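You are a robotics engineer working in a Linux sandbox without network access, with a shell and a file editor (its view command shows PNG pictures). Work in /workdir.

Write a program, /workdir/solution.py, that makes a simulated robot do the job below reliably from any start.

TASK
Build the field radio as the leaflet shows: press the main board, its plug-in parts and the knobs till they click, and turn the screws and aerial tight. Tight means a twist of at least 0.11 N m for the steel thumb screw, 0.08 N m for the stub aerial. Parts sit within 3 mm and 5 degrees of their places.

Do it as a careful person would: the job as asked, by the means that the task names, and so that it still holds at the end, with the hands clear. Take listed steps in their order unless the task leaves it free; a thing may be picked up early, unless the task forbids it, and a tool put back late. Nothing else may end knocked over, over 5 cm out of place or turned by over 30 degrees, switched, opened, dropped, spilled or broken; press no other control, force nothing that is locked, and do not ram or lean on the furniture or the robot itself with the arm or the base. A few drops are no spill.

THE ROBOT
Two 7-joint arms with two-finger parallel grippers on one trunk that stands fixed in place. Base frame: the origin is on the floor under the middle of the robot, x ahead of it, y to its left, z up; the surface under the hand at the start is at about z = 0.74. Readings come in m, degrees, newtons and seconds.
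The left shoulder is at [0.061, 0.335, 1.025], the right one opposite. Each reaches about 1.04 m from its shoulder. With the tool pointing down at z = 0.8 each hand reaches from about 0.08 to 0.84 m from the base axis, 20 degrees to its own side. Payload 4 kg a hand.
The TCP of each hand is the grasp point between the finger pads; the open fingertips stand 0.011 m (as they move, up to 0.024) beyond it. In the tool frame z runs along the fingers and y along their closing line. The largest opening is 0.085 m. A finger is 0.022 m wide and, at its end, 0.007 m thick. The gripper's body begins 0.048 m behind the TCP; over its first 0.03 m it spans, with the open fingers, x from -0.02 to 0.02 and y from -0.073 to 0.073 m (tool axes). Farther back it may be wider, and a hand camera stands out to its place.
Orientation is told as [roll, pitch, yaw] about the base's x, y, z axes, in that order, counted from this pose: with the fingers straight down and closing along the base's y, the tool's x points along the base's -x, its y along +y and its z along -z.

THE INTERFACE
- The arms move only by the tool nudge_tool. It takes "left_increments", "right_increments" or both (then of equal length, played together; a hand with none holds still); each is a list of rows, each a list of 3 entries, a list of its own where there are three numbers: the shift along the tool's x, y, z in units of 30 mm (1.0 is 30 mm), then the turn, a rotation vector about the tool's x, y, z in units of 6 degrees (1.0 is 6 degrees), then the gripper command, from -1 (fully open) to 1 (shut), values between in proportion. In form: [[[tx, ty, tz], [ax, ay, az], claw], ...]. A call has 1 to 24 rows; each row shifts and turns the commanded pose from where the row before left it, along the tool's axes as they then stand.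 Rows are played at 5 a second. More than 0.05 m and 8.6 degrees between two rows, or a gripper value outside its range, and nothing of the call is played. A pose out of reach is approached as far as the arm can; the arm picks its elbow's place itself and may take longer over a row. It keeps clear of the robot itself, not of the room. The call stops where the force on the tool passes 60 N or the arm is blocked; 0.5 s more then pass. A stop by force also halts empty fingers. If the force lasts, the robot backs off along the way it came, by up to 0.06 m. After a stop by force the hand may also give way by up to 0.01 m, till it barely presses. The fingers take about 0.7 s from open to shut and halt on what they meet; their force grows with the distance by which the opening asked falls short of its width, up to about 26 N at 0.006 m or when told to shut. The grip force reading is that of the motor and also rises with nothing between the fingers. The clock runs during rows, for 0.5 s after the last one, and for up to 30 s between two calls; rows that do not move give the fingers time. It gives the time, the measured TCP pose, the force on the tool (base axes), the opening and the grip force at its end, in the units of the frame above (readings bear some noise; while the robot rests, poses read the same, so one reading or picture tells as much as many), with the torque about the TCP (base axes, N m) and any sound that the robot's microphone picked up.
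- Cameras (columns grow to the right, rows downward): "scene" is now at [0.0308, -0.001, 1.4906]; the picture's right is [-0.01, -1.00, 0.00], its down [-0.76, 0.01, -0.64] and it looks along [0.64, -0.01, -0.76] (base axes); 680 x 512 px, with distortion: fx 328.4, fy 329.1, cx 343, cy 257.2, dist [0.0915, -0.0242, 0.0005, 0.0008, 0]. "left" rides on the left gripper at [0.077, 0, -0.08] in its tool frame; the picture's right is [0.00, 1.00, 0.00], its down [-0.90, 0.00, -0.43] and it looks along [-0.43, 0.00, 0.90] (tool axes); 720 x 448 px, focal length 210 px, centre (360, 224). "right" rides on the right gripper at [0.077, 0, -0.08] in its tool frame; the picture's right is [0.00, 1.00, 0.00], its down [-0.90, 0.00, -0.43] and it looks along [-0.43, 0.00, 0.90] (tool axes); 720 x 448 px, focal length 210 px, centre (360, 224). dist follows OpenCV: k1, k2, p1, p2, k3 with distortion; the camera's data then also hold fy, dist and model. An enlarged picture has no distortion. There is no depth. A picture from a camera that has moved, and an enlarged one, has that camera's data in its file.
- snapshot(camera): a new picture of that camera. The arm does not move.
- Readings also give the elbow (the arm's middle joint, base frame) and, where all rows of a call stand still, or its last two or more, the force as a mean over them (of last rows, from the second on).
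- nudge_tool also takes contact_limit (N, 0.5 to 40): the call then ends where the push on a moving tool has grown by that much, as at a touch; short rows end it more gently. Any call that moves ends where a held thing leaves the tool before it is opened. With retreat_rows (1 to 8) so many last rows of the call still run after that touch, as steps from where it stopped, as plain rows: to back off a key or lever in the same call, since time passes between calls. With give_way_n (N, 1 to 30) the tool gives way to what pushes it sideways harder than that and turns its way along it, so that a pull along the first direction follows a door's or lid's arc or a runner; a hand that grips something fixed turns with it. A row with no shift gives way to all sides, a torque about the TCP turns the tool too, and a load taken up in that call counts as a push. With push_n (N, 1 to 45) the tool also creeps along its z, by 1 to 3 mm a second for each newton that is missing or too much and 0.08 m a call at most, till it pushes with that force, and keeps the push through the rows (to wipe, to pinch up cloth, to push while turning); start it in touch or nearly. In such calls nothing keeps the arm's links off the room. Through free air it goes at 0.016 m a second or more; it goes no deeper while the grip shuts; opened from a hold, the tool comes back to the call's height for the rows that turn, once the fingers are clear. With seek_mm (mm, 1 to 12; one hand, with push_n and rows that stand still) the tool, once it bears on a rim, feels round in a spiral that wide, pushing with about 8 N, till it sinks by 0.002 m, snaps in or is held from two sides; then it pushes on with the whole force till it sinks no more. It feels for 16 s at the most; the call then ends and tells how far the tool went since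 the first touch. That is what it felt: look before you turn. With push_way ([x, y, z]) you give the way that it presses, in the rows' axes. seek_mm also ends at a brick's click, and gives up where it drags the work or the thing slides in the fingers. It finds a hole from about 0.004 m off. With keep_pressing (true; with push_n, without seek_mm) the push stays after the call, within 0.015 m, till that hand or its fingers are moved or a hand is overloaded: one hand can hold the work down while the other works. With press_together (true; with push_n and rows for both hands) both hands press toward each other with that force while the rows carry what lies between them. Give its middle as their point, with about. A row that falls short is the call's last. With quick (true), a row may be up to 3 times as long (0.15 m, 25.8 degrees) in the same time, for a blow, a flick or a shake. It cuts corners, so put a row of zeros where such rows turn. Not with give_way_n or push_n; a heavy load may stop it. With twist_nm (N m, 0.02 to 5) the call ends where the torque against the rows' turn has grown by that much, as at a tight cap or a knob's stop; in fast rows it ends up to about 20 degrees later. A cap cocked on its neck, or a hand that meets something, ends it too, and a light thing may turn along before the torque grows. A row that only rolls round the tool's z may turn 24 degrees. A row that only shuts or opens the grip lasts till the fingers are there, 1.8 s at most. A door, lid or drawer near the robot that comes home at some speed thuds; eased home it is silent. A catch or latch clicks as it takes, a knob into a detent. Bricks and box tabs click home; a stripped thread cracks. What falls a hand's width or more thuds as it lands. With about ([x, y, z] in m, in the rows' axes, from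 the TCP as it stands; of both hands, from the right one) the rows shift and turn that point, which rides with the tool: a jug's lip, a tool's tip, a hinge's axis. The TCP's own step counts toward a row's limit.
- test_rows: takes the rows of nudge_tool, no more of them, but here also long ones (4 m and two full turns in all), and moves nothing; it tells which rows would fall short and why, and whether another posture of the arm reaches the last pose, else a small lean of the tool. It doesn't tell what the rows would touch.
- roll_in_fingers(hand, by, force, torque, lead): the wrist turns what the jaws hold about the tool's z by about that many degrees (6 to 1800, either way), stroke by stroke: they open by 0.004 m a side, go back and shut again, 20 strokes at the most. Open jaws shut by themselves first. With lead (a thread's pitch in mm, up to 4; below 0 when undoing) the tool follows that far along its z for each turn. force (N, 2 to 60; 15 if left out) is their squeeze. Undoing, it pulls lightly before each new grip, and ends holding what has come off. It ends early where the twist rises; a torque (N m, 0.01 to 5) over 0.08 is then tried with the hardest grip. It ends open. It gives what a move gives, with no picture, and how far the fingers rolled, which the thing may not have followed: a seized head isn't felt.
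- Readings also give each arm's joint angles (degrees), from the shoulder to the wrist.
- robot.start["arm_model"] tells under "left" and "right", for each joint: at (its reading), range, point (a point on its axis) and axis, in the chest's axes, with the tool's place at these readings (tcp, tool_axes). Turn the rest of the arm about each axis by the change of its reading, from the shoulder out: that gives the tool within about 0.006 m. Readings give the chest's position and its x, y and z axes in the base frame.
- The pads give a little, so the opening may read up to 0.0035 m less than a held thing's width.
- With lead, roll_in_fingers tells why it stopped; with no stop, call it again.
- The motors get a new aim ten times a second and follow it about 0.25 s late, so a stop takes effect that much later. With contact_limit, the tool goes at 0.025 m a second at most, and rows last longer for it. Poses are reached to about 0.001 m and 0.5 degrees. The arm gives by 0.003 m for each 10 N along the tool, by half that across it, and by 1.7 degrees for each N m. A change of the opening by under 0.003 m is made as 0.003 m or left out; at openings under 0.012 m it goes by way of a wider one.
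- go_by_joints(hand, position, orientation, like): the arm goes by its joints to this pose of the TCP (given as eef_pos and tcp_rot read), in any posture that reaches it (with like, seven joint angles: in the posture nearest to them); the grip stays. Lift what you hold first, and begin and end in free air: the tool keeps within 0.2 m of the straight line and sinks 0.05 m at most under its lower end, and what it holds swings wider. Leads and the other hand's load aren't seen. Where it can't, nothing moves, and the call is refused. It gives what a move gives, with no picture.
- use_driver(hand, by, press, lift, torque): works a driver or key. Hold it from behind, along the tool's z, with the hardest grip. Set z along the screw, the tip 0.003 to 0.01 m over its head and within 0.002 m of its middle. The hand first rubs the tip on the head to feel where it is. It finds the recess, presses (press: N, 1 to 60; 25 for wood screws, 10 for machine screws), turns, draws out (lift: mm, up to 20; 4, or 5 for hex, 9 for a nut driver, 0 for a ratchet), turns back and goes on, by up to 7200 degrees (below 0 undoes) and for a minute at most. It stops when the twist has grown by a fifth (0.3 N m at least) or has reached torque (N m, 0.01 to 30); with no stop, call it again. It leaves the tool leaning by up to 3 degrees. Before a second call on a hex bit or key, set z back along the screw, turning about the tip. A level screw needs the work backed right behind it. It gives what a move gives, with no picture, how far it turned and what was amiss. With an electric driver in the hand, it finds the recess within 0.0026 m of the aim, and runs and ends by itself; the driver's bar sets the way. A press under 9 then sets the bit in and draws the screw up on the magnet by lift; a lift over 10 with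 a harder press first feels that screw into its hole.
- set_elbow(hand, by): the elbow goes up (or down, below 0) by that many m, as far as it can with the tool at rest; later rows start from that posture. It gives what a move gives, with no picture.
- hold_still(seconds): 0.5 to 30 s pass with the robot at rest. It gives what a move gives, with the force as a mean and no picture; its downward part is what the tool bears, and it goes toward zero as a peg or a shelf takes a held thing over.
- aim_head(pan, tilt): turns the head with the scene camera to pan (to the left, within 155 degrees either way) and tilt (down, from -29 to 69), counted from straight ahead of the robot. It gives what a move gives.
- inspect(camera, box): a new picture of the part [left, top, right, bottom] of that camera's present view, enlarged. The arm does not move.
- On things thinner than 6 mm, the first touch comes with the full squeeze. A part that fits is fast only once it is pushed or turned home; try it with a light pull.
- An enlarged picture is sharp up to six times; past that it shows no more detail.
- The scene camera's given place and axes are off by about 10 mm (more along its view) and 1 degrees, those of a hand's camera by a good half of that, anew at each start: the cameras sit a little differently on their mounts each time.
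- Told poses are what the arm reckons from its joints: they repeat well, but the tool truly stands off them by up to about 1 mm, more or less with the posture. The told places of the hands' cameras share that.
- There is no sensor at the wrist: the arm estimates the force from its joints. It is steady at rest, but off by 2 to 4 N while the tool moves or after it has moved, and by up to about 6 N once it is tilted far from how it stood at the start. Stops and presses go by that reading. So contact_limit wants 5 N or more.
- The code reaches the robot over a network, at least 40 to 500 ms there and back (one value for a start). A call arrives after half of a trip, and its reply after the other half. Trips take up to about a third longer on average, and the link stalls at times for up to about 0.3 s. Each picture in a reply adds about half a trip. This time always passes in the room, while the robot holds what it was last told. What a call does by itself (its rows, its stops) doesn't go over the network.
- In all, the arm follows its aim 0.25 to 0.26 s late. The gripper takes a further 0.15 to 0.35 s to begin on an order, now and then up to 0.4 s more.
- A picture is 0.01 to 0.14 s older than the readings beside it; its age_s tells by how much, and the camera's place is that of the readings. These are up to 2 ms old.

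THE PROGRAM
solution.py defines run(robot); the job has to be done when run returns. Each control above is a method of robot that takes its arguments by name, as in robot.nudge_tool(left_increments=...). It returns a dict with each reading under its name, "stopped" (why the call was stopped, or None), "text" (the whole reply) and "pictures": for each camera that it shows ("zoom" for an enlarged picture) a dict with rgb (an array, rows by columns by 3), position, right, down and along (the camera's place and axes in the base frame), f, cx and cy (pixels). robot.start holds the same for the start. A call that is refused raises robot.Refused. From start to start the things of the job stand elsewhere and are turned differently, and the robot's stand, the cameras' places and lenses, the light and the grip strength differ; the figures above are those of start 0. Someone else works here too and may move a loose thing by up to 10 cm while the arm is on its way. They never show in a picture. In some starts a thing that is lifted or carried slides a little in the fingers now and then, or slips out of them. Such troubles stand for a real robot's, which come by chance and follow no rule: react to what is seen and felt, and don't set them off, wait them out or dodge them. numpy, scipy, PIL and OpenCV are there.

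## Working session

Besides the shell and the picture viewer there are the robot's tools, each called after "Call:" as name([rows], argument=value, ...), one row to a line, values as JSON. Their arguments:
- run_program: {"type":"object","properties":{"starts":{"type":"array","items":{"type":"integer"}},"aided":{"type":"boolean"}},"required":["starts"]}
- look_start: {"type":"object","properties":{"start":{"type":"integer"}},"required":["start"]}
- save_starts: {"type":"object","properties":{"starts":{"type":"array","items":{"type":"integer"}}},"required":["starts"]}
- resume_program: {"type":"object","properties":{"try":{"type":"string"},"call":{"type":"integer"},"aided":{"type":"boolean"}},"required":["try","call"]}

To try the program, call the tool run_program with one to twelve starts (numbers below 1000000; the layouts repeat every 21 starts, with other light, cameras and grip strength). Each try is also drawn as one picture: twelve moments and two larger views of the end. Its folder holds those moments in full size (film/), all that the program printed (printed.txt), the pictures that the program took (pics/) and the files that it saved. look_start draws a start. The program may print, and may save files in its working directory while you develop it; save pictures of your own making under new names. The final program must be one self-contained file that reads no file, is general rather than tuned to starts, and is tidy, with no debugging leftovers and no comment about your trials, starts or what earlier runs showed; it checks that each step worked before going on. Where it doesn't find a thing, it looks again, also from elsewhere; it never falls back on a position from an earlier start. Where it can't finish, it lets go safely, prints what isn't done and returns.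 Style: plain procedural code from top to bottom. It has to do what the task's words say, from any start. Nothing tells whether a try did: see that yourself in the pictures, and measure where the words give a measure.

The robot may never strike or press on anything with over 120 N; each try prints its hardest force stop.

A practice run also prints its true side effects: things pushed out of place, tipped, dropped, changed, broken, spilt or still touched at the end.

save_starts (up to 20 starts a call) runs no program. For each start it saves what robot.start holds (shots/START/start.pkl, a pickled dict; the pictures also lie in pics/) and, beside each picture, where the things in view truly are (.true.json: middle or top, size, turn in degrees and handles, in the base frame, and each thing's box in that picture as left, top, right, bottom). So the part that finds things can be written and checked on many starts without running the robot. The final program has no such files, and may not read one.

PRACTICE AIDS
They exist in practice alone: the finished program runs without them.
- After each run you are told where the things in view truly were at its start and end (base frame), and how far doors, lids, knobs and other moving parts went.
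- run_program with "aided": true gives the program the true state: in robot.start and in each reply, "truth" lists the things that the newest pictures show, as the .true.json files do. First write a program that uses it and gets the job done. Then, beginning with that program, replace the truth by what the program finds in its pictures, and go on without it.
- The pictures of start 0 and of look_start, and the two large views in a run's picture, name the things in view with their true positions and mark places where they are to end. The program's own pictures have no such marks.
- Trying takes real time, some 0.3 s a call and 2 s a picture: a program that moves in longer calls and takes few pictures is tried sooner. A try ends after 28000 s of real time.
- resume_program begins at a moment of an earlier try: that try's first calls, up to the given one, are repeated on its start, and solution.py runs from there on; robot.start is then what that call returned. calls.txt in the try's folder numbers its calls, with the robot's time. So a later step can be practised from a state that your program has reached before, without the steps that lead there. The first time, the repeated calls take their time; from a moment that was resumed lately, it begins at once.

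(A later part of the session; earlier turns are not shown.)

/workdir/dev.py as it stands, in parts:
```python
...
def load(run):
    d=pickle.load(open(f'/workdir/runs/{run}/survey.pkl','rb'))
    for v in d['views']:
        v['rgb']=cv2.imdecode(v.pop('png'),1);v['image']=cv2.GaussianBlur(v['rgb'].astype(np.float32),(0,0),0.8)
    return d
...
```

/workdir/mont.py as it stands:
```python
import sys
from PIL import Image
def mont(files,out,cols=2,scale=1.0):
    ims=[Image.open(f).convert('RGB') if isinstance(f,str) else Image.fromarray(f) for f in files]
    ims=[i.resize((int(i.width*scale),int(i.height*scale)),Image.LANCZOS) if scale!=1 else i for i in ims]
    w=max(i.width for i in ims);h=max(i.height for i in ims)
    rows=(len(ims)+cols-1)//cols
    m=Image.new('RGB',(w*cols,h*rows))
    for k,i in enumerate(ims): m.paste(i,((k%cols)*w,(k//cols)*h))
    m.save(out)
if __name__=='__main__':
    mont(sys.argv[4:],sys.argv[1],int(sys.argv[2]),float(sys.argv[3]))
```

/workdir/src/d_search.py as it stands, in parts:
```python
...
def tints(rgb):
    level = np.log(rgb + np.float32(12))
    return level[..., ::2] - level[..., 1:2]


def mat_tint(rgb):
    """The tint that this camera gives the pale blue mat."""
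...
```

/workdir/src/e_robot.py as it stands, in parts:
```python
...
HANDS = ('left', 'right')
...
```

```bash
cd /workdir; cat src/e_robot.py; ls shots | wc -l; ls shots | tr '\n' ' '
```

```text
# ---------------------------------------------------------------- the arms

HANDS = ('left', 'right')
DOWN = turn((0, 180, 0))
SIDE = {'left': 1, 'right': -1}
SHOULDER = {'left': np.array([60, 330, 1025]), 'right': np.array([60, -330, 1025])}
UPPER_ARM, FOREARM, WRIST = 420.8, 314.3, 309.5
REACH = 730
PARKED = {'left': np.array([400, 520, 1020]), 'right': np.array([400, -520, 1020])}
MOUNT = shift(77, 0, -80) @ turn((0, -25.48, 0)) @ spin(90)


class Trouble(Exception):
    """A step did not work out; it may be tried again."""


def call(job, name, **arguments):
    try:
        reply = getattr(job['robot'], name)(**arguments)
    except job['robot'].Refused as refusal:
        raise Trouble(f'{name} was refused: {refusal}') from None
    trace(job, name, arguments, reply) #dev
    job['click'] |= bool(re.search('heard:.*(snap|click)', reply['text']))
    if 'left_eef_pos' in reply:
        take_readings(job, reply)
    return reply


def take_readings(job, reply):
    job['now'] = reply
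    for hand in HANDS:
        axes = Rotation.from_euler('xyz', reply[f'{hand}_tcp_rot'], degrees=True).as_matrix()
        job['tool'][hand] = pose(1000 * np.array(reply[f'{hand}_eef_pos']), axes) @ DOWN


def tool_of(job, hand):
    return job['tool'][hand]


def joints_of(job, hand):
    return job['now'][f'{hand}_joint angles']


def opening_of(job, hand):
    return 1000 * job['now'][f'{hand}_gripper_width']


def lean_of(T):
    """How far the tool is tilted from pointing down."""
    return angle_between(T[..., :3, 2], -Z)


def arm_of(hand, T):
    """From the shoulder to the middle of the wrist."""
    return T[..., :3, 3] - WRIST * T[..., :3, 2] - SHOULDER[hand]


def forearm_of(hand, T):
    """With the elbow up: the way the forearm points, and the way its underside faces."""
    arm = arm_of(hand, T)
    length = np.linalg.norm(arm, axis=-1, keepdims=True)
    slope = np.arccos(np.clip((length ** 2 + FOREARM ** 2 - UPPER_ARM ** 2) / (2 * length * FOREARM), -1, 1))
    ahead = unit(arm)
    up = unit(Z - ahead * ahead[..., 2:])
    return np.cos(slope) * ahead - np.sin(slope) * up, -np.sin(slope) * ahead - np.cos(slope) * up


def roll_of(hand, T):
    """About what the last joint reads at a tool pose."""
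    forearm = forearm_of(hand, T)[0]
    across, along = np.sum(forearm * T[..., :3, 1], -1), np.sum(forearm * T[..., :3, 0], -1)
    return -SIDE[hand] * np.degrees(np.arctan2(across, along))


def in_reach(hand, T, spare=0.0):
    """Whether the arm gets to a pose without overstretching and without its wrist flipping over."""
    arm, (forearm, underside), pointing = arm_of(hand, T), forearm_of(hand, T), T[..., :3, 2]
    return ((np.linalg.norm(arm, axis=-1) < REACH - spare) & (arm[..., 0] > 150) & (np.abs(roll_of(hand, T)) < 152)
            & (angle_between(forearm, pointing) < 108) & (angle_between(underside, pointing) < 76))


def drawn_in(hand, T):
    """Poses moved toward the shoulder where they are out of reach."""
    arm = arm_of(hand, T)
    excess = np.linalg.norm(arm[..., :2], axis=-1) - np.sqrt(REACH ** 2 - arm[..., 2] ** 2)
    return pose(-unit(arm * (1, 1, 0)) * excess.clip(0)[..., None]) @ T


def straight(A, B, step=48.0, angle=8.4):
    """Evenly spaced poses from A (left out) to B."""
    distance, turned = gap(A, B)
    count = max(1, int(np.ceil(max(distance / step, turned / angle))))
    s = np.arange(1, count + 1)[:, None] / count
    return pose(A[:3, 3] + s * (B[:3, 3] - A[:3, 3]), (A @ turn(s * rotvec_of(inverse(A) @ B)))[:, :3, :3])


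def rows_of(job, hand, path):
    poses = np.concatenate([[tool_of(job, hand)], path])
    steps = inverse(poses[:-1]) @ poses[1:]
    return [[(move / 30).tolist(), (rotvec / 6).tolist(), job['claw'][hand]]
            for move, rotvec in zip(steps[:, :3, 3], rotvec_of(steps))]


def check_hold(job, hand):
    if job['held'][hand] and ('left the tool' in str(job['now']['stopped']) or opening_of(job, hand) < 3):
        (thing, held), job['held'][hand] = job['held'][hand], None
        lose(thing, apply(tool_of(job, hand) @ held, thing['model']['middle']))
        raise Trouble(f"the {thing['kind']} slipped out of the fingers")


def play(job, hand, path, **options):
    rows = rows_of(job, hand, path)
    for i in range(0, len(rows), 24):
        reply = call(job, 'nudge_tool', **{f'{hand}_increments': rows[i:i + 24]}, **options)
        check_hold(job, hand)
        if reply['stopped']:
            break
    return reply


def move(job, hand, B, step=48.0, **options):
    return play(job, hand, straight(tool_of(job, hand), B, step), **options)


def stay(job, hand, rows=1, **options):
    return play(job, hand, [tool_of(job, hand)] * rows, **options)


def set_claw(job, hand, opening):
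    job['claw'][hand] = float(np.clip(1 - opening / 42.5, -1, 1))


def grip(job, hand, opening):
    set_claw(job, hand, opening)
    return stay(job, hand)


def feasible(job, hand, path):
    picks = np.unique(np.linspace(0, len(path) - 1, 24).round().astype(int))
    return 'every row' in call(job, 'test_rows', **{f'{hand}_increments': rows_of(job, hand, path[picks])})['text']


def crossings(job, hand, A, B):
    """Ways from A to B that move the wrist in a line, one for each sense of turning; the likelier comes first."""
    tilts = [rotvec_of(swing(-Z, T[:3, 2])) for T in (A, B)]
    yaws = [rotvec_of(turn(-tilt) @ T @ DOWN)[2] for tilt, T in zip(tilts, (A, B))]
    short = wrapped(yaws[1] - yaws[0])
    ways = []
    for sweep in (short, short - np.copysign(360, short)):
        s = np.linspace(0, 1, 61)[:, None]
        axes = (turn(tilts[0] + s * (tilts[1] - tilts[0])) @ spin(yaws[0] + s[:, 0] * sweep) @ DOWN)[:, :3, :3]
        wrists = [apply(T, -WRIST * Z) for T in (A, B)]
        position = wrists[0] + s * (wrists[1] - wrists[0]) + WRIST * axes[:, :, 2]
        position[:, 2] = A[2, 3] + s[:, 0] * (B[2, 3] - A[2, 3])
        way = pose(position, axes)
        rolls = np.unwrap(roll_of(hand, way), period=360)
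        ways.append((abs(rolls[-1] - rolls[0] + joints_of(job, hand)[6]), way))
    return [way for _, way in sorted(ways, key=lambda item: item[0])]


def headroom(job, hand, tools):
    """How far the hand and its load stay above everything at these poses."""
    points = np.vstack([p[::3] for p in gripper_points(round(max(opening_of(job, hand), 42.5 * (1 - job['claw'][hand]))))])
    if job['held'][hand]:
        thing, held = job['held'][hand]
        points = np.vstack([points, apply(held, thing['model']['edges'][::5, 0])])
    return clearance(job['padded relief'], apply(tools, points))


def lifted_clear(job, hand, way):
    """A way raised so that the hand and its load pass over everything."""
    heights = way[:, 2, 3] + np.maximum(0, 15 - headroom(job, hand, way))
    heights = np.minimum(np.maximum.accumulate(heights), np.maximum.accumulate(heights[::-1])[::-1])
    raised = way.copy()
    raised[:, 2, 3] = heights
    return np.concatenate([straight(way[0], raised[0], 4), raised[1:], straight(raised[-1], way[-1], 4)])


def paced(A, path):
    """As few poses of a path as the limits of a row allow."""
    poses = np.concatenate([[A], path])
    distance, angle = gap(poses[:-1], poses[1:])
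    bends = angle_between(*(np.diff(poses[i:len(poses) - 1 + i, :3, 3], axis=0) + 1e-6 for i in (0, 1)))
    corners = np.r_[(bends > 35) & (np.minimum(distance[:-1], distance[1:]) > 1), True]
    kept, last = [], A
    for i, T in enumerate(path):
        if corners[i] or np.any(np.greater(gap(last, path[i + 1]), (48, 8.4))):
            kept.extend(straight(last, T))
            last = T
    return np.array(kept)


def travel(job, hand, B):
    """Takes the tool to a pose, over whatever lies between."""
    B = drawn_in(hand, B)
    for _ in range(3):
        A = tool_of(job, hand)
        for way in crossings(job, hand, A, B) * (joints_of(job, hand)[5] > 0):
            path = paced(A, drawn_in(hand, lifted_clear(job, hand, way)))
            if len(path) < 4 or feasible(job, hand, path):
                play(job, hand, path)
                break
        else:
            change_posture(job, hand, B)
        if np.all(np.less(gap(tool_of(job, hand), B), (15, 3))):
            return raise_elbow(job, hand)
    job['beyond'][hand].append(B)
    raise Trouble(f'the {hand} arm did not get where it should')


def raise_elbow(job, hand):
    T = tool_of(job, hand)
    sag = (apply(T, -WRIST * Z) - FOREARM * forearm_of(hand, T)[0])[2] - 1000 * job['now'][f'{hand}_elbow'][2]
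    if sag > 30:
        call(job, 'set_elbow', hand=hand, by=float(sag - 10) / 1000)
        check_hold(job, hand)


def change_posture(job, hand, B):
    """Goes by the joints, well above the bench, where rows alone cannot."""
    A, above = drawn_in(hand, np.array([shift(z=max(0, 960 - T[2, 3])) @ T for T in (tool_of(job, hand), B)]))
    move(job, hand, A)
    call(job, 'go_by_joints', hand=hand, position=(above[:3, 3] / 1000).tolist(),
         orientation=Rotation.from_matrix((above @ DOWN)[:3, :3]).as_euler('xyz', degrees=True).tolist(),
         like=[*job['robot'].start[f'{hand}_joint angles'][:6], float(roll_of(hand, above))])
    check_hold(job, hand)


def park(job, hand):
    if np.linalg.norm(tool_of(job, hand)[:3, 3] - PARKED[hand]) > 30:
        poses = pose(PARKED[hand]) @ spin(np.arange(0, 360, 10)) @ DOWN
        travel(job, hand, poses[np.abs(roll_of(hand, poses) - np.clip(joints_of(job, hand)[6], -90, 90)).argmin()])


def take_turn(job, hand):
    """Gets the other arm out of the way."""
    park(job, HANDS[1 - HANDS.index(hand)])


# ---------------------------------------------------------------- the hand cameras

def camera_pose(picture):
    u, _, vt = np.linalg.svd(np.stack([picture['right'], picture['down'], picture['along']], 1))
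    return pose(1000 * np.array(picture['position']), u @ vt)


def wide_view(job, hand, T):
    """The geometry of the hand camera's whole picture with the tool at T."""
    lens = job['lens'][hand]
    return {'pose': T @ MOUNT @ lens['error'], 'f': lens['f'], 'centre': lens['centre']}


def view_of(job, hand, shot, point):
    """A picture of what lies round a point, made ready for searching and fitting.

    The camera's told place gives the tool's pose more steadily than a move's reply does, but for a constant offset.
    """
    lens, tool = job['lens'][hand], camera_pose(shot) @ inverse(MOUNT)
    lens['offsets'].append(tool[:3, 3] - tool_of(job, hand)[:3, 3])
    job['tool'][hand] = tool = pose(-np.median(lens['offsets'], axis=0)) @ tool
    view = {'hand': hand, 'tool': tool, 'pose': tool @ MOUNT @ lens['error'], 'f': shot['f'], 'cast': lens['cast'],
            'centre': np.array([shot['cx'], shot['cy']]) - 0.5, 'rgb': shot['rgb'], 'opening': opening_of(job, hand),
            'image': cv2.GaussianBlur(shot['rgb'].astype(np.float32), (0, 0), 0.8), 'load': job['held'][hand]}
    view['scale'] = scale_at(view, point)
    view['around'] = surroundings(view['rgb'], view['scale'])
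    mask_fingers(view)
    return view


def mask_fingers(view):
    view['mask'] = np.zeros(view['rgb'].shape[:2], np.uint8)
    blank(view, pad_solids(view['opening']) + finger_solids(view['opening']), view['tool'], view['f'] / 120)


def picture(job, hand, points):
    """A view enlarged as far as it can be with all these points in it."""
    size = job['lens'][hand]['size']
    uv = project(wide_view(job, hand, tool_of(job, hand)), points)
    half = size / 2 * np.clip((np.ptp(uv, axis=0) / size).max(), 1 / 6, 1)
    middle = np.clip((uv.min(0) + uv.max(0)) / 2, half, size - half)
    corners = [int(c) for c in np.r_[middle - half, middle + half].round()]
    return view_of(job, hand, call(job, 'inspect', camera=hand, box=corners)['pictures']['zoom'], points.mean(0))


TILTS = [np.zeros(3)] + [tilt * apply(spin(way), X) for tilt in (15, 30, 45, 60) for way in range(0, 360, 45)]
ATTITUDES = np.array([turn(tilt) @ spin(yaw) @ DOWN for tilt in TILTS for yaw in range(0, 360, 30)])


def look_pose(job, hand, eye, points, roll):
    """The handiest tool pose that puts the camera at the eye and shows the points ahead of the fingers, and its cost."""
    T = pose(eye - apply(ATTITUDES, MOUNT[:3, 3])) @ ATTITUDES
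    seen = apply(inverse(T @ MOUNT), points)
    across, down = np.moveaxis(seen[..., :2] / np.maximum(seen[..., 2:], 1), -1, 0)
    shown = (np.abs(across).max(1) < 1.3) & (down.min(1) > -1.0) & (down.max(1) < 0.45)
    cost = np.abs(roll_of(hand, T) - roll) / 60 + lean_of(T) / 40 + 2 * np.hypot(across.mean(1), down.mean(1))
    hand_points = np.vstack([p[::3] for p in gripper_points(85)])
    for i in sorted(np.flatnonzero(shown & in_reach(hand, T, 3)), key=cost.__getitem__):
        if clearance(job['padded relief'], apply(T[i], hand_points)) > 15:
            return T[i], cost[i]
    return None, np.inf


def look(job, hand, eyes, points, roll=None):
    """A view of the points from the best of the (eye, cost) pairs, or None where the hand gets to none."""
    roll = joints_of(job, hand)[6] if roll is None else roll
    options = [(*look_pose(job, hand, eye, points, roll), extra) for eye, extra in eyes]
    T = min(options, key=lambda option: option[1] + option[2])[0]
    if T is None:
        return None
    take_turn(job, hand)
    set_claw(job, hand, 85)
    travel(job, hand, T)
    return picture(job, hand, points)


def forget_setbacks(job):
    """Empties the lists of poses that a hand should avoid and of places where nothing could be put down."""
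    job['beyond'], job['spoilt'] = {hand: [] for hand in HANDS}, []


def new_job(robot):
    job = {'robot': robot, 'tool': {}, 'claw': dict.fromkeys(HANDS, -1.0), 'held': dict.fromkeys(HANDS), 'lens': {},
           'things': [], 'at work': None, 'click': False, 'reviewed': [], 'searches': 0, 'vain searches': 0, 'mistaken': [],
           'ground': np.full(PLAN_SIZE, TABLE + 140, np.float32)}
    forget_setbacks(job)
    take_readings(job, robot.start)
    update_relief(job)
    for hand in HANDS:
        first = robot.start['pictures'][hand]
        job['lens'][hand] = {'error': pose(), 'offsets': [], 'f': first['f'], 'centre': np.array([first['cx'], first['cy']]),
                             'size': np.array(first['rgb'].shape[1::-1]), 'cast': mat_tint(first['rgb'])}
    return job
20
0 1 10 11 12 13 14 15 16 17 18 19 2 3 4 5 6 7 8 9 
```

```bash
cd /workdir; cat > t60.py <<'E'
from dev import *
import json,sys
from PIL import Image
def shot(path):
    j=json.load(open(path+'.json'));j['rgb']=np.array(Image.open(path+'.png').convert('RGB'));return j
print(open('runs/015_start23/pics/008_left.json').read())
for n in ['000_left','000_right','008_left','014_right']:
    s=shot('runs/015_start23/pics/'+n);print(n,mat_tint(s['rgb']))
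s=shot('runs/015_start23/pics/008_left');print(tints(s['rgb'][225:240,150:250]).mean((0,1)),s['rgb'][225:240,150:250].mean((0,1)))
s=shot('runs/015_start23/pics/000_left');print(tints(s['rgb'][200:230,400:500]).mean((0,1)))
for i in range(20):
    d=pickle.load(open(f'shots/{i}/start.pkl','rb'))
    print(i,[mat_tint(d['pictures'][h]['rgb']) for h in HANDS])
E
export OMP_NUM_THREADS=1 OPENBLAS_NUM_THREADS=1; python t60.py; ls shots/0 shots/0/pics; python -c "
import json;d=json.load(open('/workdir/shots/0/pics/000_left.true.json'));print(str(d)[:1500])"
```

```text
{"position": [0.5191, 0.0993, 1.15], "right": [-0.0024, -1.0, -0.0017], "down": [-0.986, 0.0027, -0.1666], "along": [0.1666, 0.0012, -0.986], "f": 210.0, "cx": 360.0, "cy": 224.0, "age_s": 0.092}
000_left [ 0.01 -0.07]
000_right [-0.01 -0.02]
008_left [ 0.01 -0.07]
014_right [-0.01 -0.01]
[-0.17  0.06] [153.41 184.7  197.62]
[-0.17  0.07]
0 [array([-0.1 ,  0.02], dtype=float32), array([-0.12,  0.04], dtype=float32)]
1 [array([-0.08, -0.03], dtype=float32), array([-0.09, -0.06], dtype=float32)]
2 [array([-0.11,  0.  ], dtype=float32), array([-0.1,  0. ], dtype=float32)]
3 [array([-0.02, -0.06], dtype=float32), array([-0.08, -0.03], dtype=float32)]
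4 [array([-0.08, -0.03], dtype=float32), array([-0.11,  0.01], dtype=float32)]
5 [array([-0.14,  0.03], dtype=float32), array([-0.13,  0.02], dtype=float32)]
6 [array([-0.09, -0.01], dtype=float32), array([-0.08, -0.01], dtype=float32)]
7 [array([-0.07, -0.02], dtype=float32), array([-0.05, -0.03], dtype=float32)]
8 [array([-0.09, -0.01], dtype=float32), array([-0.1,  0. ], dtype=float32)]
9 [array([-0.08, -0.02], dtype=float32), array([-0.12, -0.02], dtype=float32)]
10 [array([-0.07, -0.01], dtype=float32), array([-0.06, -0.02], dtype=float32)]
11 [array([-0.11,  0.03], dtype=float32), array([-0.12,  0.04], dtype=float32)]
12 [array([-0.06,  0.01], dtype=float32), array([-0.07,  0.  ], dtype=float32)]
13 [array([-0.1 , -0.01], dtype=float32), array([-0.1,  0. ], dtype=float32)]
14 [array([-0.06, -0.03], dtype=float32), array([-0.04, -0.04], dtype=float32)]
15 [array([-0.11, -0.01], dtype=float32), array([-0.1 , -0.01], dtype=float32)]
16 [array([-0.08, -0.04], dtype=float32), array([-0.09, -0.03], dtype=float32)]
17 [array([-0.12,  0.01], dtype=float32), array([-0.15,  0.03], dtype=float32)]
18 [array([-0.11, -0.04], dtype=float32), array([-0.1 , -0.02], dtype=float32)]
19 [array([-0.15, -0.01], dtype=float32), array([-0.05, -0.05], dtype=float32)]
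shots/0:
pics
start.pkl

shots/0/pics:
000_left.json
000_left.png
000_left.true.json
000_right.json
000_right.png
000_right.true.json
000_scene.json
000_scene.png
000_scene.true.json
{'time_s': 0.0, 'things': [{'name': 'orange battery', 'centre': [0.553, 0.093, 0.761], 'size': [0.026, 0.048, 0.018], 'yaw': 115.0, 'tilt': 0, 'foot_top_z': [0.752, 0.77], 'box': [338, 212, 359, 239]}, {'name': 'radio lid', 'centre': [0.77, 0.3, 0.78], 'size': [0.22, 0.12, 0.037], 'yaw': -90.0, 'tilt': 0, 'foot_top_z': [0.762, 0.799], 'box': [387, 287, 484, 324]}, {'name': 'green main board', 'centre': [0.645, 0.295, 0.771], 'size': [0.16, 0.056, 0.01], 'yaw': -90.0, 'tilt': 0, 'foot_top_z': [0.766, 0.776], 'box': [403, 254, 479, 275]}, {'name': 'red tuner module', 'centre': [0.753, -0.176, 0.76], 'size': [0.021, 0.03, 0.016], 'yaw': 37.0, 'tilt': 0, 'foot_top_z': [0.752, 0.768], 'box': [234, 291, 247, 303]}, {'name': 'blue processor module', 'centre': [0.643, -0.312, 0.76], 'size': [0.024, 0.04, 0.017], 'yaw': -177.0, 'tilt': 0, 'foot_top_z': [0.752, 0.769], 'box': [157, 255, 180, 265]}, {'name': 'purple display module', 'centre': [0.69, -0.422, 0.751], 'size': [0.038, 0.028, 0.018], 'yaw': 66.0, 'tilt': 13, 'foot_top_z': [0.737, 0.765], 'box': [122, 265, 141, 282]}, {'name': 'silver crystal', 'centre': [0.562, -0.067, 0.758], 'size': [0.013, 0.021, 0.016], 'yaw': -8.0, 'tilt': 90, 'foot_top_z': [0.752, 0.765], 'box': [266, 223, 278, 233]}, {'name': 'black buzzer', 'centre': [0.884, -0.241, 0.749], 'size': [0.015, 0.015, 0.018], 'yaw': 165.0, 'tilt': 180, 'foot_top_z': [0.74, 0.758]}, {'name': 'tin shield', 'centre': [0.799, 0.126, 0.762], 'size': [0.03, 0.04, 0.021], 'yaw':
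```

```bash
cd /workdir; cat src/h_job.py
```

```text
# ---------------------------------------------------------------- looking closely

def round_about(point, width):
    return point + box(width, width, -width / 4, width / 4)


def blocked(job, target, sights, *but):
    """Which of these lines of sight from a target are blocked."""
    return clearance(padded(relief_of(job, *but), 5), target + sights[:, None] * np.linspace(0.1, 1, 40)[:, None]) < 0


def stereo_views(job, hand, tool, thing):
    """Two near views of a thing from different sides, with the hand turned as it is at the tool pose."""
    target = middle_of(thing)
    offsets = grid(span(100, 25), span(100, 25), (40, 60, 80, 105, 130))
    tools = pose(offsets) @ tool
    across, down, ahead = apply(inverse(tools @ MOUNT), target).T
    sights = apply(tools, MOUNT[:3, 3]) - target
    cost = (np.linalg.norm(sights, axis=1) / 80 + (angle_between(sights, Z) - 40).clip(0) / 15 + np.linalg.norm(offsets, axis=1) / 200
            + 10 * (np.abs(across / ahead) - 0.7).clip(0) + 10 * (np.abs(down / ahead + 0.35) - 0.3).clip(0)
            + 2 * blocked(job, target, sights, thing))
    usable = np.flatnonzero(in_reach(hand, tools, 2) & (headroom(job, hand, tools) > 15))
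    if len(usable) < 2:
        job['beyond'][hand].append(tool)
        raise Trouble(f'the {hand} hand finds no room to look')
    pairs = cost[usable, None] + 1.2 * cost[usable] - angle_between(sights[usable, None], sights[usable]).clip(max=28) / 6
    views = []
    for i in np.unravel_index(pairs.argmin(), pairs.shape):
        travel(job, hand, tools[usable[i]])
        views.append(picture(job, hand, round_about(target, thing['model']['size'].max() + 25)))
    return views


def stands_up(T):
    return T[2, 2] > 0.94


def rolled_up(kind, T):
    """A round thing that lies on its side, told with its x axis upward."""
    lying = (kind == 'buzzer' or MODELS[kind]['fold'] == ROUND) and abs(T[2, 2]) < 0.94
    return T @ spin(lying * np.degrees(np.arctan2(T[2, 1], T[2, 0])))


def at_rest(job, kind, T):
    """The pose nearest to T in which a thing would lie at rest, in the bar or on the level."""
    m, ups, T = MODELS[kind], ways_to_rest(kind), rolled_up(kind, T)
    for perch in perches(job, kind):
        if apart(m, T, perch) < 7:
            return perch
    T = about(swing(T[:3, :3] @ ups[(ups @ T[2, :3]).argmax()], Z), apply(T, m['middle'])) @ T
    return shift(z=-clearance(job['ground'], apply(T, m['corners']))) @ T


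def fit_lying(job, views, thing):
    """The pose of a loose thing near its noted place, and how sure that is; lying at rest counts in favour of a pose."""
    kind, m, middle = thing['kind'], thing['model'], middle_of(thing)
    free, level = (1, 1, 1, 3, 3, 3), (1.5, 1.5, 0.4, 0.2, 0.2, 4)
    found = [polish(views, m, [thing['pose']], (3, 3, 3, 6, 6, 6))[0], fit_at(job, views, kind, middle)[0]]
    found = [T for T in found if T is not None]
    resting = [at_rest(job, kind, T) for T in [thing['pose'], *found]]
    if kind not in UPRIGHT:
        poses = shift(*middle[:2], job['ground'][cells_of(middle)]) @ laid_down(m, ways_to_rest(kind), 7.5)
        resting += [rolled_up(kind, T) for T in best_of(views, m, poses, grid(span(9, 1.5), span(9, 1.5), [0]), 0.8, 4, 2.5)]
    fits = [(settle(views, m, T, free), 0) for T in found]
    fits += [(settle(views, m, refine(views, m, T, level, (2, 1.2, 0.8)), level), 0.1) for T in resting]
    poses, favour = map(np.array, zip(*fits))
    score = np.mean([[scores([view], m, T[None], grid(span(1, 0.5), span(1, 0.5), [0])).max() for T in poses] for view in views], 0)
    merit = np.array([support(views, m, T) for T in poses]) + 0.5 * score / max(score.max(), CLEAR[kind])
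    DEV['fits'] = [(versus(kind, T), round(float(support(views, m, T)), 2), round(s)) for T, s in zip(poses, score)] #dev
    best = (merit + favour).argmax()
    return poses[best], merit[best]


def pads_shown(views, m, T):
    """How clearly the views show the gold pads of a module where this pose puts them."""
    total = 0
    for view in views:
        gold = np.log(view['image'] + 12) @ np.float32((0, 1.5, -1))
        for dot in m['dots'][~hidden_by(m, m['dots'] + 0.1 * Z, apply(inverse(T), view['pose'][:3, 3]))]:
            middle, ring = (project(view, apply(T, dot + rod(width, 0, 0, sides=12))) for width in (0.8, 2.6))
            if shown(view, ring).all():
                middle, ring = (gold[tuple(uv.round().astype(int).T[::-1])] for uv in (middle, ring))
                total += np.clip((middle.max() - np.median(ring)) / 0.2 - 1, -1, 1)
    return total


def look_closely(job, hand, thing, tool):
    """Measures where a loose thing lies."""
    kind, m, middle, before = thing['kind'], thing['model'], middle_of(thing), thing['pose']
    take_turn(job, hand)
    set_claw(job, hand, 85)
    views = stereo_views(job, hand, tool, thing)
    T, merit = fit_lying(job, views, thing)
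    keep('close', views, kind=kind, T=T, score=merit, before=before) #dev
    log('close', kind, round(merit, 2), 'moved', (apply(T, m['middle']) - middle).round(1), versus(kind, T)) #dev
    if merit < (0.95 if kind in UPRIGHT else 0.7):
        job['mistaken'].append((kind, middle))
        lose(thing, middle)
        raise Trouble(f'the {kind} is not where it was')
    thing['plug seen'] &= np.linalg.norm(apply(T, m['middle']) - middle) < 4
    if thing['plug seen']:
        T = min(T @ spin(np.arange(0, 360, 2)), key=lambda twin: gap(twin, before)[1])
    elif kind in ('tuner', 'display') and stands_up(T):
        T = max(T @ spin([0, 180]), key=lambda twin: pads_shown(views, m, twin)) @ spin(180 * thing['reversed'])
        log('pads', [round(float(pads_shown(views, m, T @ spin(way))), 1) for way in (0, 180)], versus(kind, T)) #dev
    put(thing, rolled_up(kind, T))
    update_relief(job)


def look_at_plug(job, hand, thing):
    """Finds from a low view of its square plug how the standing buzzer is turned."""
    m, T = thing['model'], thing['pose']
    sights = apply(spin(np.arange(0, 360, 30)), (1, 0, 0.5))
    sights = np.vstack([sights * distance for distance in (150, 190, 240)])
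    cost = np.linalg.norm(sights, axis=1) / 60 + 9 * blocked(job, T[:3, 3], sights, thing)
    view = look(job, hand, zip(T[:3, 3] + sights, cost), round_about(middle_of(thing), 30))
    thing['plug seen'] = True
    if view:
        T = refine([view], m, T, (1, 1, 0.5, 1, 1, 1), (1.2, 0.8, 0.5))
        view['screens'] = [(model(m['solids'][1:]), T)]
        plug, turns = model(m['solids'][:1], 0.4), spin(np.arange(0, 90, 3))
        merit = np.array([support([view], plug, twin, 0.35) for twin in T @ turns])
        merit += 0.5 * (np.roll(merit, 1) + np.roll(merit, -1))
        keep('plug', [view], kind='buzzer', T=T) #dev
        put(thing, thing['pose'] @ turns[merit.argmax()])
        log('plug', merit.round(2), versus('buzzer', thing['pose'])) #dev


def fit_held(view, m, held):
    """How a thing sits between the fingers, by a view in the tool's frame.

    One view tells little of depth, so the likelier mishaps are preferred: none, or a slide downward.
    """
    pinch = (fingertip(view['opening']) - 4) * Z
    sight, down = unit(np.array([pinch - view['pose'][:3, 3], -view['tool'][2, :3]]) * (1, 0, 1))
    aside = np.cross(Y, sight)
    reaches = (2, 1.2, 0.7, 0.5) if m['size'].max() > 100 else (1, 0.6, 0.4)
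    mishaps = np.r_[grid([0], span(3.6, 1.2), [0]), grid(np.arange(2.5, 11, 1.5), [0], [0]), grid([0, 3], [0], (-18, -12, -6, 6, 12, 18))]
    fits, merit = [], []
    for slide, step, pitch in mishaps:
        start = pose(slide * down + step * aside) @ about(turn(pitch * Y), pinch) @ held
        fits.append(refine([view], m, start, (0.6, 0.4, 0.12, 1, 0.5, 1), reaches, np.c_[aside, Y, sight]))
        moved = fits[-1] @ inverse(held)
        off = np.linalg.norm((apply(moved, pinch) - pinch - slide * down) * (1, 0, 1))
        odds = 0.04 * off ** 2 / (1 + off / 2) + 0.07 * (slide > 0) + 0.004 * slide + 0.015 * abs(rotvec_of(moved)[1])
        merit.append(support([view], m, fits[-1], 0.4) - odds)
    DEV['held'] = mishaps[np.argmax(merit)], round(merit[3], 2), round(max(merit), 2) #dev
    return fits[np.argmax(merit)] if max(merit) > 0.15 else held


def measure_held(job, hand):
    thing, held = job['held'][hand]
    m = thing['model']
    view = picture(job, hand, round_about(apply(tool_of(job, hand) @ held, m['middle']), m['size'].max() + 8))
    view['pose'] = inverse(view['tool']) @ view['pose']
    view['screens'] = [(job['radio'], inverse(view['tool']) @ case_of(job)['pose'])]
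    job['held'][hand] = thing, fit_held(view, m, held)
    keep('held', [view], kind=thing['kind'], T=job['held'][hand][1], before=held) #dev
    log('held', thing['kind'], *DEV['held'], six_of(job['held'][hand][1] @ inverse(held), apply(held, m['middle'])), versus(thing['kind'], view['tool'] @ job['held'][hand][1])) #dev
    check_hold(job, hand)


def followed(job, views, m, T):
    """Where a thing stands now that stood on the mat at T; None if the views don't show it."""
    for view in views:
        if view['load']:
            blank(view, view['load'][0]['model']['solids'], view['tool'] @ view['load'][1], 4)
    spread = (1.5, 1.5, 1, 0.3, 0.3, 0.7)
    T = shift(*T[:2, 3], job['mat'][2, 3]) @ spin(rotvec_of(T)[2])
    fit = settle(views, m, best_fit(views, m, [T, refine(views, m, T, spread, (3, 2, 1.5))], spread), spread)
    if support(views, m, fit) < 0.5:
        fit = best_fit(views, m, [fit, home_in(views, m, T, 14)[0]], spread)
    keep('followed', views, kind='bar' if m is MODELS['bar'] else 'radio', T=fit, before=T, parts=[(t['kind'], t['seat']) for t in fitted(job)]) #dev
    log('bar' if m is MODELS['bar'] else 'radio', round(support(views, m, fit), 2), six_of(fit @ inverse(T), T[:3, 3]), 'at', fit[:3, 3].round(1)) #dev
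    return fit if support(views, m, fit) > 0.25 else None


def measure_base(job, base, views):
    """Finds anew where the bar stands, or the case with all that is fitted to it."""
    if base['kind'] == 'bar':
        T = followed(job, views, base['model'], base['pose'])
        if T is None:
            lose(base, middle_of(base))
            raise Trouble('the bar is not where it was')
        put(base, T)
    elif (T := followed(job, views, job['radio'], base['pose'])) is not None:
        for thing in fitted(job):
            put(thing, T @ thing['seat'])
    update_relief(job)


# ---------------------------------------------------------------- taking and putting down

def above_by(job, hand, tool):
    return tool_of(job, hand)[2, 3] - tool[2, 3]


def sink(job, hand, tool, limit):
    """Moves over a pose and then straight down to it, ready to stop at a touch; tells how far it fell short.

    A long way down is aimed anew near its end if the arm has strayed, as it may when stretched out.
    """
    for goal in [shift(z=9) @ tool] * int(above_by(job, hand, tool) > 18) + [tool]:
        over = shift(z=above_by(job, hand, goal) - 2) @ goal
        if play(job, hand, np.concatenate([straight(tool_of(job, hand), over), straight(over, goal, 4)]), contact_limit=limit)['stopped']:
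            break
        if goal is not tool and gap(tool_of(job, hand), goal)[0] < 1.3:
            job['tool'][hand] = goal
    return above_by(job, hand, tool)


def lower(job, hand, tool, limit):
    height = np.clip(-headroom(job, hand, tool), 20, 60)
    travel(job, hand, shift(z=height) @ tool)
    return sink(job, hand, tool, limit)


def rise(job, hand, height=40):
    play(job, hand, drawn_in(hand, straight(tool_of(job, hand), shift(z=height) @ tool_of(job, hand), 12)))


def press(job, hand, force, **options):
    """Pushes down; a hard push is aimed a little inward, since the arm gives outward."""
    tool = tool_of(job, hand)
    way = unit(-Z - 0.15 * (force > 12) * unit(arm_of(hand, tool) * (1, 1, 0)))
    stay(job, hand, 8, push_n=force, push_way=(way @ tool[:3, :3]).tolist(), **options)


def pick_up(job, thing, seats):
    """Takes hold of a thing with a grip that serves to bring it nearer to a seat."""
    kind, plan = thing['kind'], plan_for(job, thing, seats)
    for _ in range(4):
        hand = plan['hand']
        look_closely(job, hand, thing, plan['tool'])
        if (seat := seat_under(job, thing, seats)) is not None:
            return seat_in(job, thing, seat)
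        if kind == 'buzzer' and stands_up(thing['pose']) and not thing['plug seen']:
            look_at_plug(job, hand, thing)
            plan = plan_for(job, thing, seats)
            continue
        plan = plan_for(job, thing, seats, hand)
        if plan['hand'] == hand and gap(plan['tool'], tool_of(job, hand))[1] < 40:
            break
    hand, opening = plan['hand'], plan['width'] + plan['spare']
    take_turn(job, hand)
    set_claw(job, hand, opening)
    short = lower(job, hand, plan['tool'], 10)
    if short < 2:
        grip(job, hand, 0)
    log('pick', kind, hand, 'short', round(short, 1), 'width', plan['width'], round(opening_of(job, hand), 1), 'lean', lean_of(plan['tool']).round(), 'spare', plan['spare'], 'off', six_of(inverse(plan['tool']) @ tool_of(job, hand), np.zeros(3))) #dev
    if short >= 2 or abs(opening_of(job, hand) - plan['width'] + 1) > (10 if plan['rough'] else 4):
        grip(job, hand, opening)
        rise(job, hand)
        thing['misses'] += 1
        job['beyond'][hand] += [plan['tool']] * (thing['misses'] > 1)
        if thing['misses'] % 3 == 0:
            lose(thing, middle_of(thing))
        raise Trouble(f'the fingers missed the {kind}')
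    thing['taken at'] = tool_of(job, hand)
    off = about(inverse(thing['taken at']) @ plan['start'] @ plan['grip'], -20 * Z)
    job['held'][hand] = thing, about(step_of(np.r_[off[:3, 3], rotvec_of(off)] * (1, 0, 1, 0, 1, 0)), 20 * Z) @ inverse(plan['grip'])
    put(thing, None)
    update_relief(job)
    rise(job, hand, 35)
    measure_held(job, hand)
    if plan['rough']:
        set_down(job, hand, plan['goal'])


def let_go(job, hand):
    thing, held = job['held'][hand]
    put(thing, tool_of(job, hand) @ held)
    job['held'][hand] = None
    update_relief(job)
    grip(job, hand, opening_of(job, hand) + TIGHT)
    rise(job, hand)


def line_up(job, hand, base, seat):
    """Holds the thing just above a seat, which is given in the frame of its base; gives the tool's pose when it is home."""
    thing, views = job['held'][hand][0], []
    m = thing['model']
    lift = 5 - clearance(padded(relief_of(job), 2), apply(base['pose'] @ seat, m['edges'][:, 0]))
    for height in (lift + 35, lift):
        travel(job, hand, shift(z=height) @ base['pose'] @ seat @ inverse(job['held'][hand][1]))
        measure_held(job, hand)
        if thing['kind'] != 'lid':
            views.append(picture(job, hand, round_about(apply(base['pose'], seat[:3, 3]), max(100, m['size'].max() + 60))))
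            measure_base(job, base, views)
    return base['pose'] @ seat @ inverse(job['held'][hand][1])


def feed_in(job, hand, home, rim):
    """Lowers the held thing into an opening whose rim would stop it that far from home; tells whether it found the way in."""
    job['click'] = False
    short = sink(job, hand, shift(z=-1) @ home, 6) - 1
    log('FEED', job['held'][hand][0]['kind'], 'short', round(short, 1), 'rim', rim, 'lean', lean_of(home).round(), 'off', (tool_of(job, hand) - home)[:2, 3].round(1)) #dev
    if rim - 1.5 < short < rim + 3:
        press(job, hand, 10, seek_mm=3)
        log('SOUGHT', 'short', round(above_by(job, hand, home), 1), 'off', (tool_of(job, hand) - home)[:2, 3].round(1)) #dev
        return job['click'] or above_by(job, hand, home) < max(short - 1.5, rim - 0.7)
    return short < rim


def set_down(job, hand, place):
    """Puts the held thing on the mat, or a screw into the bar."""
    kind = job['held'][hand][0]['kind']
    if kind == 'screw' and stands_up(place):
        bar = named(job, 'bar')[0]
        landed = feed_in(job, hand, line_up(job, hand, bar, inverse(bar['pose']) @ place), 9)
    else:
        travel(job, hand, shift(z=25) @ place @ inverse(job['held'][hand][1]))
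        measure_held(job, hand)
        short = sink(job, hand, shift(z=-2) @ place @ inverse(job['held'][hand][1]), 5) - 2
        log('set down, short', round(short, 1)) #dev
        landed = short < 6 + 4 * len(job['spoilt'])
    if not landed:
        rise(job, hand)
        job['spoilt'].append(place[:3, 3])
        raise Trouble(f'the {kind} could not be put down there')
    let_go(job, hand)


def put_aside(job, hand):
    """Puts the held thing on the handiest free place, or else back where it was taken from."""
    thing, held = job['held'][hand]
    places = resting_places(job, thing)
    tools = places @ inverse(held)
    cost = strain(job, hand, tools) + np.linalg.norm(tools[:, :3, 3] - tool_of(job, hand)[:3, 3], axis=1) / 500
    i = np.isfinite(cost)
    cost[i] += crowding(room_round(job, thing), tools[i], np.full(i.sum(), round(opening_of(job, hand))), False)
    if np.isfinite(cost).any():
        return set_down(job, hand, places[cost.argmin()])
    lower(job, hand, thing['taken at'], 5)
    let_go(job, hand)


# ---------------------------------------------------------------- the leaflet's steps

# In the leaflet's order: each part's seats in the case, and how far above them the rim of its opening would stop it.
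BOARD, LID = shift(*BOARD_AT, 10.3), shift(z=32)
SEATS = {'board': [BOARD],
         'processor': [BOARD @ shift(-18, 0, 2.6)], 'tuner': [BOARD @ shift(-52, 0, 2.6)], 'display': [BOARD @ shift(56, 0, 2.6)],
         'crystal': [BOARD @ shift(5, 0, 2.6)], 'buzzer': [BOARD @ shift(25, 0, 2.6)],
         'battery': [shift(*BAY_AT, 4)], 'shield': [BOARD @ shift(-52, 0, 1.6)],
         'lid': [LID],
         'screw': [LID @ shift(x, y, -2) for x, y in CORNERS],
         'knob': [LID @ shift(x, y, 9.5) for x, y in SHAFTS],
         'aerial': [LID @ shift(*STUD_AT, 10)]}
RIMS = {'board': 4.5, 'battery': 6.8, 'shield': 3.9, 'lid': 4, 'screw': 8.7, 'knob': 9.5}
SILENT = ('battery', 'lid')
# These are pushed home with the fingertips, since a grip can't push them hard or squarely enough.
BROAD = ('processor', 'tuner', 'display', 'shield')
PRESS_AT = {'board': (5, 0, 9.6), 'processor': (0, 3, 11), 'lid': (-5, 10, 37)}


def case_of(job):
    return named(job, 'case')[0]


def free_seats(job, kind):
    """All the poses in which a part of this kind may still be fitted."""
    taken = [thing['seat'] for thing in named(job, kind) if thing['seat'] is not None]
    seats = [seat for seat in SEATS[kind] if all(gap(seat, other)[0] > 1 for other in taken)]
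    return np.concatenate([twins_of(MODELS[kind], case_of(job)['pose'] @ seat) for seat in seats])


def on_show(job):
    """The fitted things that the lid doesn't hide."""
    closed = any(thing['kind'] == 'lid' for thing in fitted(job))
    return [thing for thing in fitted(job) if not closed or thing['kind'] in ('case', 'lid', 'screw', 'knob', 'aerial')]


def update_radio(job):
    job['radio'] = model([carried(s, thing['seat']) for thing in on_show(job) for s in thing['model']['solids']], 2)
    update_relief(job)


def seat_in(job, thing, seat):
    thing['seat'] = seat
    put(thing, case_of(job)['pose'] @ seat)
    update_radio(job)


def seat_under(job, thing, seats):
    """That one of the seats, in the case's frame, in which a thing stands already; or None."""
    seat = seats[apart({**thing['model'], 'fold': 1}, thing['pose'], seats).argmin()]
    x, y, z = apply(inverse(seat), thing['pose'][:3, 3])
    if np.hypot(x, y) < 2 and z < (7.5 if thing['kind'] in TORQUES else 2) and gap(seat, thing['pose'])[1] < 12:
        return inverse(case_of(job)['pose']) @ seat


def unseat(job, thing):
    lose(thing, middle_of(thing))
    update_radio(job)
    raise Trouble(f"the {thing['kind']} is not in its place")


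def sits_right(job, views, thing):
    """Whether the views show a fitted thing all the way down in its seat."""
    m, screens = thing['model'], [(other['model'], other['pose']) for other in on_show(job) if other is not thing]
    views = [{**view, 'screens': screens} for view in views]
    fits = [refine(views, m, shift(z=z) @ thing['pose'], (0.6, 0.6, 1, 2, 2, 2), (1, 0.7, 0.5)) for z in (0, 2.5, 5, 7.5)]
    merit = np.array([support(views, m, T) for T in fits]) - (0, 0.05, 0.05, 0.05)
    log('sits', thing['kind'], merit.round(2), six_of(fits[merit.argmax()] @ inverse(thing['pose']), middle_of(thing)), versus(thing['kind'], thing['pose'])) #dev
    return merit.max() > 0.3 and apart(m, thing['pose'], fits[merit.argmax()]) < 2


def confirm(job, hand, thing):
    views = [picture(job, hand, round_about(middle_of(thing), max(100, thing['model']['size'].max() + 30)))]
    measure_base(job, case_of(job), views)
    thing['fast'] = sits_right(job, views, thing)


def review(job):
    """Looks the radio over from two sides; what doesn't seem to sit right will be pressed or turned again."""
    case = case_of(job)
    middle, points = case['pose'][:3, 3], apply(case['pose'], box(230, 130, 0, 60))
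    hand = 'left' if middle[1] > 0 else 'right'
    views = [look(job, hand, [(middle + (-back, side * away, 210), 0) for back in (60, 120) for away in (60, 110)], points) for side in (-1, 1)]
    views = [view for view in views if view]
    if views:
        measure_base(job, case, views)
        hidden = ['case'] + ['tuner'] * bool(named(job, 'shield')[0]['fast'])
        for thing in on_show(job):
            thing['fast'] &= thing['kind'] in hidden or sits_right(job, views, thing)


def turn_tight(job, hand, thing):
    """Rolls a screw or the aerial in the fingers till the twist is reached, and leaves it."""
    kind, (middle, _, width, _) = thing['kind'], PINCHES[thing['kind']][0]
    for _ in range(9):
        text = call(job, 'roll_in_fingers', hand=hand, by=540, torque=TORQUES[kind], lead=1.0)['text']
        tight = 'rose to the torque' in text
        log('ROLLED', kind, 'axis off', (apply(tool_of(job, hand), (fingertip(width) - 5) * Z) - apply(thing['pose'], middle)).round(1), 'lean', lean_of(tool_of(job, hand)).round(1)) #dev
        tight = tight or DEV.get('quick', lambda job, thing: False)(job, thing) #dev
        if tight or 'nothing' in text:
            break
        set_claw(job, hand, width + ROOMY)
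        move(job, hand, pose(apply(thing['pose'], middle), tool_of(job, hand)[:3, :3]) @ shift(z=5 - fingertip(width)), contact_limit=10)
    grip(job, hand, 85 if kind == 'aerial' else width + ROOMY)
    rise(job, hand, 80 if kind == 'aerial' else 40)
    if not tight:
        unseat(job, thing)


def back_out(job, hand, home):
    """Withdraws a thing that did not go in; every other time, a keyed one is taken to be the wrong way round."""
    thing, held = job['held'][hand]
    rise(job, hand)
    thing['misfits'] += 1
    if thing['kind'] in ('tuner', 'display') and thing['misfits'] % 2 == 0:
        thing['reversed'] ^= True
        job['held'][hand] = thing, held @ spin(180)
    if thing['misfits'] % 3 == 0:
        job['beyond'][hand] += [home] * (thing['misfits'] > 3)
        thing['plug seen'] = False
        raise Trouble(f"the {thing['kind']} did not go in")


def insert(job, hand, goal):
    """Fits the held thing into its seat."""
    thing, case = job['held'][hand][0], case_of(job)
    kind, seat = thing['kind'], inverse(case['pose']) @ goal
    home = line_up(job, hand, case, seat)
    checkpoint(job, 'lined up ' + kind) #dev
    if not feed_in(job, hand, home, RIMS.get(kind, 7)):
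        return back_out(job, hand, home)
    if kind in TORQUES:
        press(job, hand, 5)
        log('PRESSED', kind, 'short', round(above_by(job, hand, home), 1)) #dev
        job['held'][hand] = None
        seat_in(job, thing, seat)
        turn_tight(job, hand, thing)
        return confirm(job, hand, thing)
    press(job, hand, 12 if kind in SILENT else 20)
    if not job['click'] and kind not in SILENT + BROAD:
        press(job, hand, 28)
    log('PRESSED', kind, job['click'], 'short', round(above_by(job, hand, home), 1)) #dev
    down = above_by(job, hand, home) < 2
    let_go(job, hand)
    seat_in(job, thing, seat)
    thing['clicked'] = job['click']
    if down and (thing['clicked'] or kind in SILENT) and kind not in BROAD:
        confirm(job, hand, thing)


def handiest(job, tools, extra):
    """Of these tool poses, leaned at need, the one that either hand takes most easily."""
    options = [(hand, leaned(hand, tools)) for hand in HANDS]
    costs = np.array([strain(job, hand, poses) + lean_of(poses) / 4 + extra(poses) for hand, poses in options])
    h, i = np.unravel_index(costs.argmin(), costs.shape)
    if not np.isfinite(costs[h, i]):
        raise Trouble('no hand gets there')
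    return HANDS[h], options[h][1][i]


def come_over(job, hand, tool, opening):
    """Brings the empty hand above a pose at the radio and looks; gives that pose as the radio now stands."""
    case = case_of(job)
    local = inverse(case['pose']) @ tool
    take_turn(job, hand)
    set_claw(job, hand, opening)
    travel(job, hand, shift(z=45) @ tool)
    measure_base(job, case, [picture(job, hand, round_about(apply(tool, 24 * Z), 110))])
    return case['pose'] @ local


def secure(job, thing):
    """Turns a fitted thing tight once more, or presses it home with the fingertips and feels how high it stands."""
    kind, upright = thing['kind'], spin(np.arange(0, 360, 15)) @ DOWN
    if kind in TORQUES:
        middle, _, width, _ = PINCHES[kind][0]
        hand, tool = handiest(job, pose(apply(thing['pose'], middle)) @ upright @ shift(z=5 - fingertip(width)), lambda poses: 0)
        tool = come_over(job, hand, tool, 85 if kind == 'aerial' else width + ROOMY)
        if sink(job, hand, tool, 10) > 4:
            rise(job, hand)
            unseat(job, thing)
        turn_tight(job, hand, thing)
    else:
        tips, top = gripper_points(0)[0], apply(thing['pose'], PRESS_AT.get(kind, thing['model']['size'] * Z))
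        relief = relief_of(job)
        hand, tool = handiest(job, pose(top) @ upright @ shift(z=-fingertip(0)), lambda poses: -clearance(padded(relief, 1), apply(poses, tips)))
        tool = come_over(job, hand, shift(z=-clearance(relief, apply(tool, tips))) @ tool, 0)
        job['click'] = thing['clicked'] or kind in SILENT
        if sink(job, hand, shift(z=-5) @ tool, 6) > 1:
            press(job, hand, 15 if kind in SILENT else 34)
            if not job['click']:
                press(job, hand, 42)
        thing['clicked'] = job['click']
        height = above_by(job, hand, tool)
        log('FELT', kind, job['click'], round(height, 1), versus(kind, thing['pose'])) #dev
        rise(job, hand)
        if not -3.5 < height < 2:
            unseat(job, thing)
    thing['fast'] = True


def work_left(job):
    """The kinds of part, in the leaflet's order, that are not all fast yet."""
    return [kind for kind in SEATS if sum(thing['fast'] for thing in named(job, kind)) < len(SEATS[kind])]


def hand_with(job, thing):
    return next((hand for hand in HANDS if job['held'][hand] and job['held'][hand][0] is thing), None)


def advance(job, kind):
    """Does the next bit of work on the parts of one kind."""
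    things = [thing for thing in named(job, kind) if not thing['fast'] and (thing['pose'] is not None or hand_with(job, thing))]
    if not any(hand_with(job, thing) for thing in things):
        free_hands(job)
        if kind == 'screw' and missing(job, 'bar'):
            return search(job, 'bar')
        if strayed(job, kind) or not things:
            return search(job, kind)
    thing = min(things, key=lambda thing: (not hand_with(job, thing), thing['seat'] is None, thing['troubles'], 'taken at' not in thing))
    job['at work'], hand = thing, hand_with(job, thing)
    if thing['seat'] is not None:
        secure(job, thing)
    elif hand:
        plan = plan_for(job, thing, free_seats(job, kind), hand)
        (insert if plan['seated'] else set_down)(job, hand, plan['goal'])
    else:
        pick_up(job, thing, free_seats(job, kind))
    if thing['fast']:
        forget_setbacks(job)
        if kind in ('shield', 'aerial') and kind not in job['reviewed']:
            job['reviewed'].append(kind)
            review(job)


def free_hands(job):
    for hand in HANDS:
        if job['held'][hand]:
            put_aside(job, hand)


def attempt(step, job, *arguments):
    """Tells whether a step went through."""
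    try:
        step(job, *arguments)
    except Trouble as trouble:
        print(f'Trouble: {trouble}.')
        log('TROUBLE', trouble) #dev
        update_relief(job)
        return False
    return True


def build(job):
    steps = dict.fromkeys(SEATS, 0)
    while (kinds := work_left(job)) and steps[kinds[0]] < 25 + 12 * len(SEATS[kinds[0]]) and job['vain searches'] < 5:
        steps[kinds[0]] += 1
        job['at work'] = None
        checkpoint(job, kinds[0]) #dev
        if not attempt(advance, job, kinds[0]):
            if job['at work']:
                job['at work']['troubles'] += 1
            attempt(free_hands, job)


def finish(job):
    any(attempt(free_hands, job) for _ in range(4))
    for hand in HANDS:
        attempt(park, job, hand)
    print(f"Not done: {', '.join(work_left(job))}." if work_left(job) else 'The radio is built.')


def run(robot):
    job = new_job(robot)
    if any(attempt(survey, job) for _ in range(3)):
        build(job)
    finish(job)
```

Call:
save_starts(starts=[1000,1001,1002,1003,1004,1005,1006,1008,1009,1010,1011,1012,1013,1014,1015,1016,1017,1018,1019,1020])

```text
shots/1000: start.pkl, pics/000_scene.true.json, pics/000_right.true.json, pics/000_left.true.json
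shots/1001: start.pkl, pics/000_scene.true.json, pics/000_right.true.json, pics/000_left.true.json
shots/1002: start.pkl, pics/000_scene.true.json, pics/000_right.true.json, pics/000_left.true.json
shots/1003: start.pkl, pics/000_scene.true.json, pics/000_right.true.json, pics/000_left.true.json
shots/1004: start.pkl, pics/000_scene.true.json, pics/000_right.true.json, pics/000_left.true.json
shots/1005: start.pkl, pics/000_scene.true.json, pics/000_right.true.json, pics/000_left.true.json
shots/1006: start.pkl, pics/000_scene.true.json, pics/000_right.true.json, pics/000_left.true.json
shots/1008: start.pkl, pics/000_scene.true.json, pics/000_right.true.json, pics/000_left.true.json
shots/1009: start.pkl, pics/000_scene.true.json, pics/000_right.true.json, pics/000_left.true.json
shots/1010: start.pkl, pics/000_scene.true.json, pics/000_right.true.json, pics/000_left.true.json
shots/1011: start.pkl, pics/000_scene.true.json, pics/000_right.true.json, pics/000_left.true.json
shots/1012: start.pkl, pics/000_scene.true.json, pics/000_right.true.json, pics/000_left.true.json
shots/1013: start.pkl, pics/000_scene.true.json, pics/000_right.true.json, pics/000_left.true.json
shots/1014: start.pkl, pics/000_scene.true.json, pics/000_right.true.json, pics/000_left.true.json
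shots/1015: start.pkl, pics/000_scene.true.json, pics/000_right.true.json, pics/000_left.true.json
shots/1016: start.pkl, pics/000_scene.true.json, pics/000_right.true.json, pics/000_left.true.json
shots/1017: start.pkl, pics/000_scene.true.json, pics/000_right.true.json, pics/000_left.true.json
shots/1018: start.pkl, pics/000_scene.true.json, pics/000_right.true.json, pics/000_left.true.json
shots/1019: start.pkl, pics/000_scene.true.json, pics/000_right.true.json, pics/000_left.true.json
shots/1020: start.pkl, pics/000_scene.true.json, pics/000_right.true.json, pics/000_left.true.json
```

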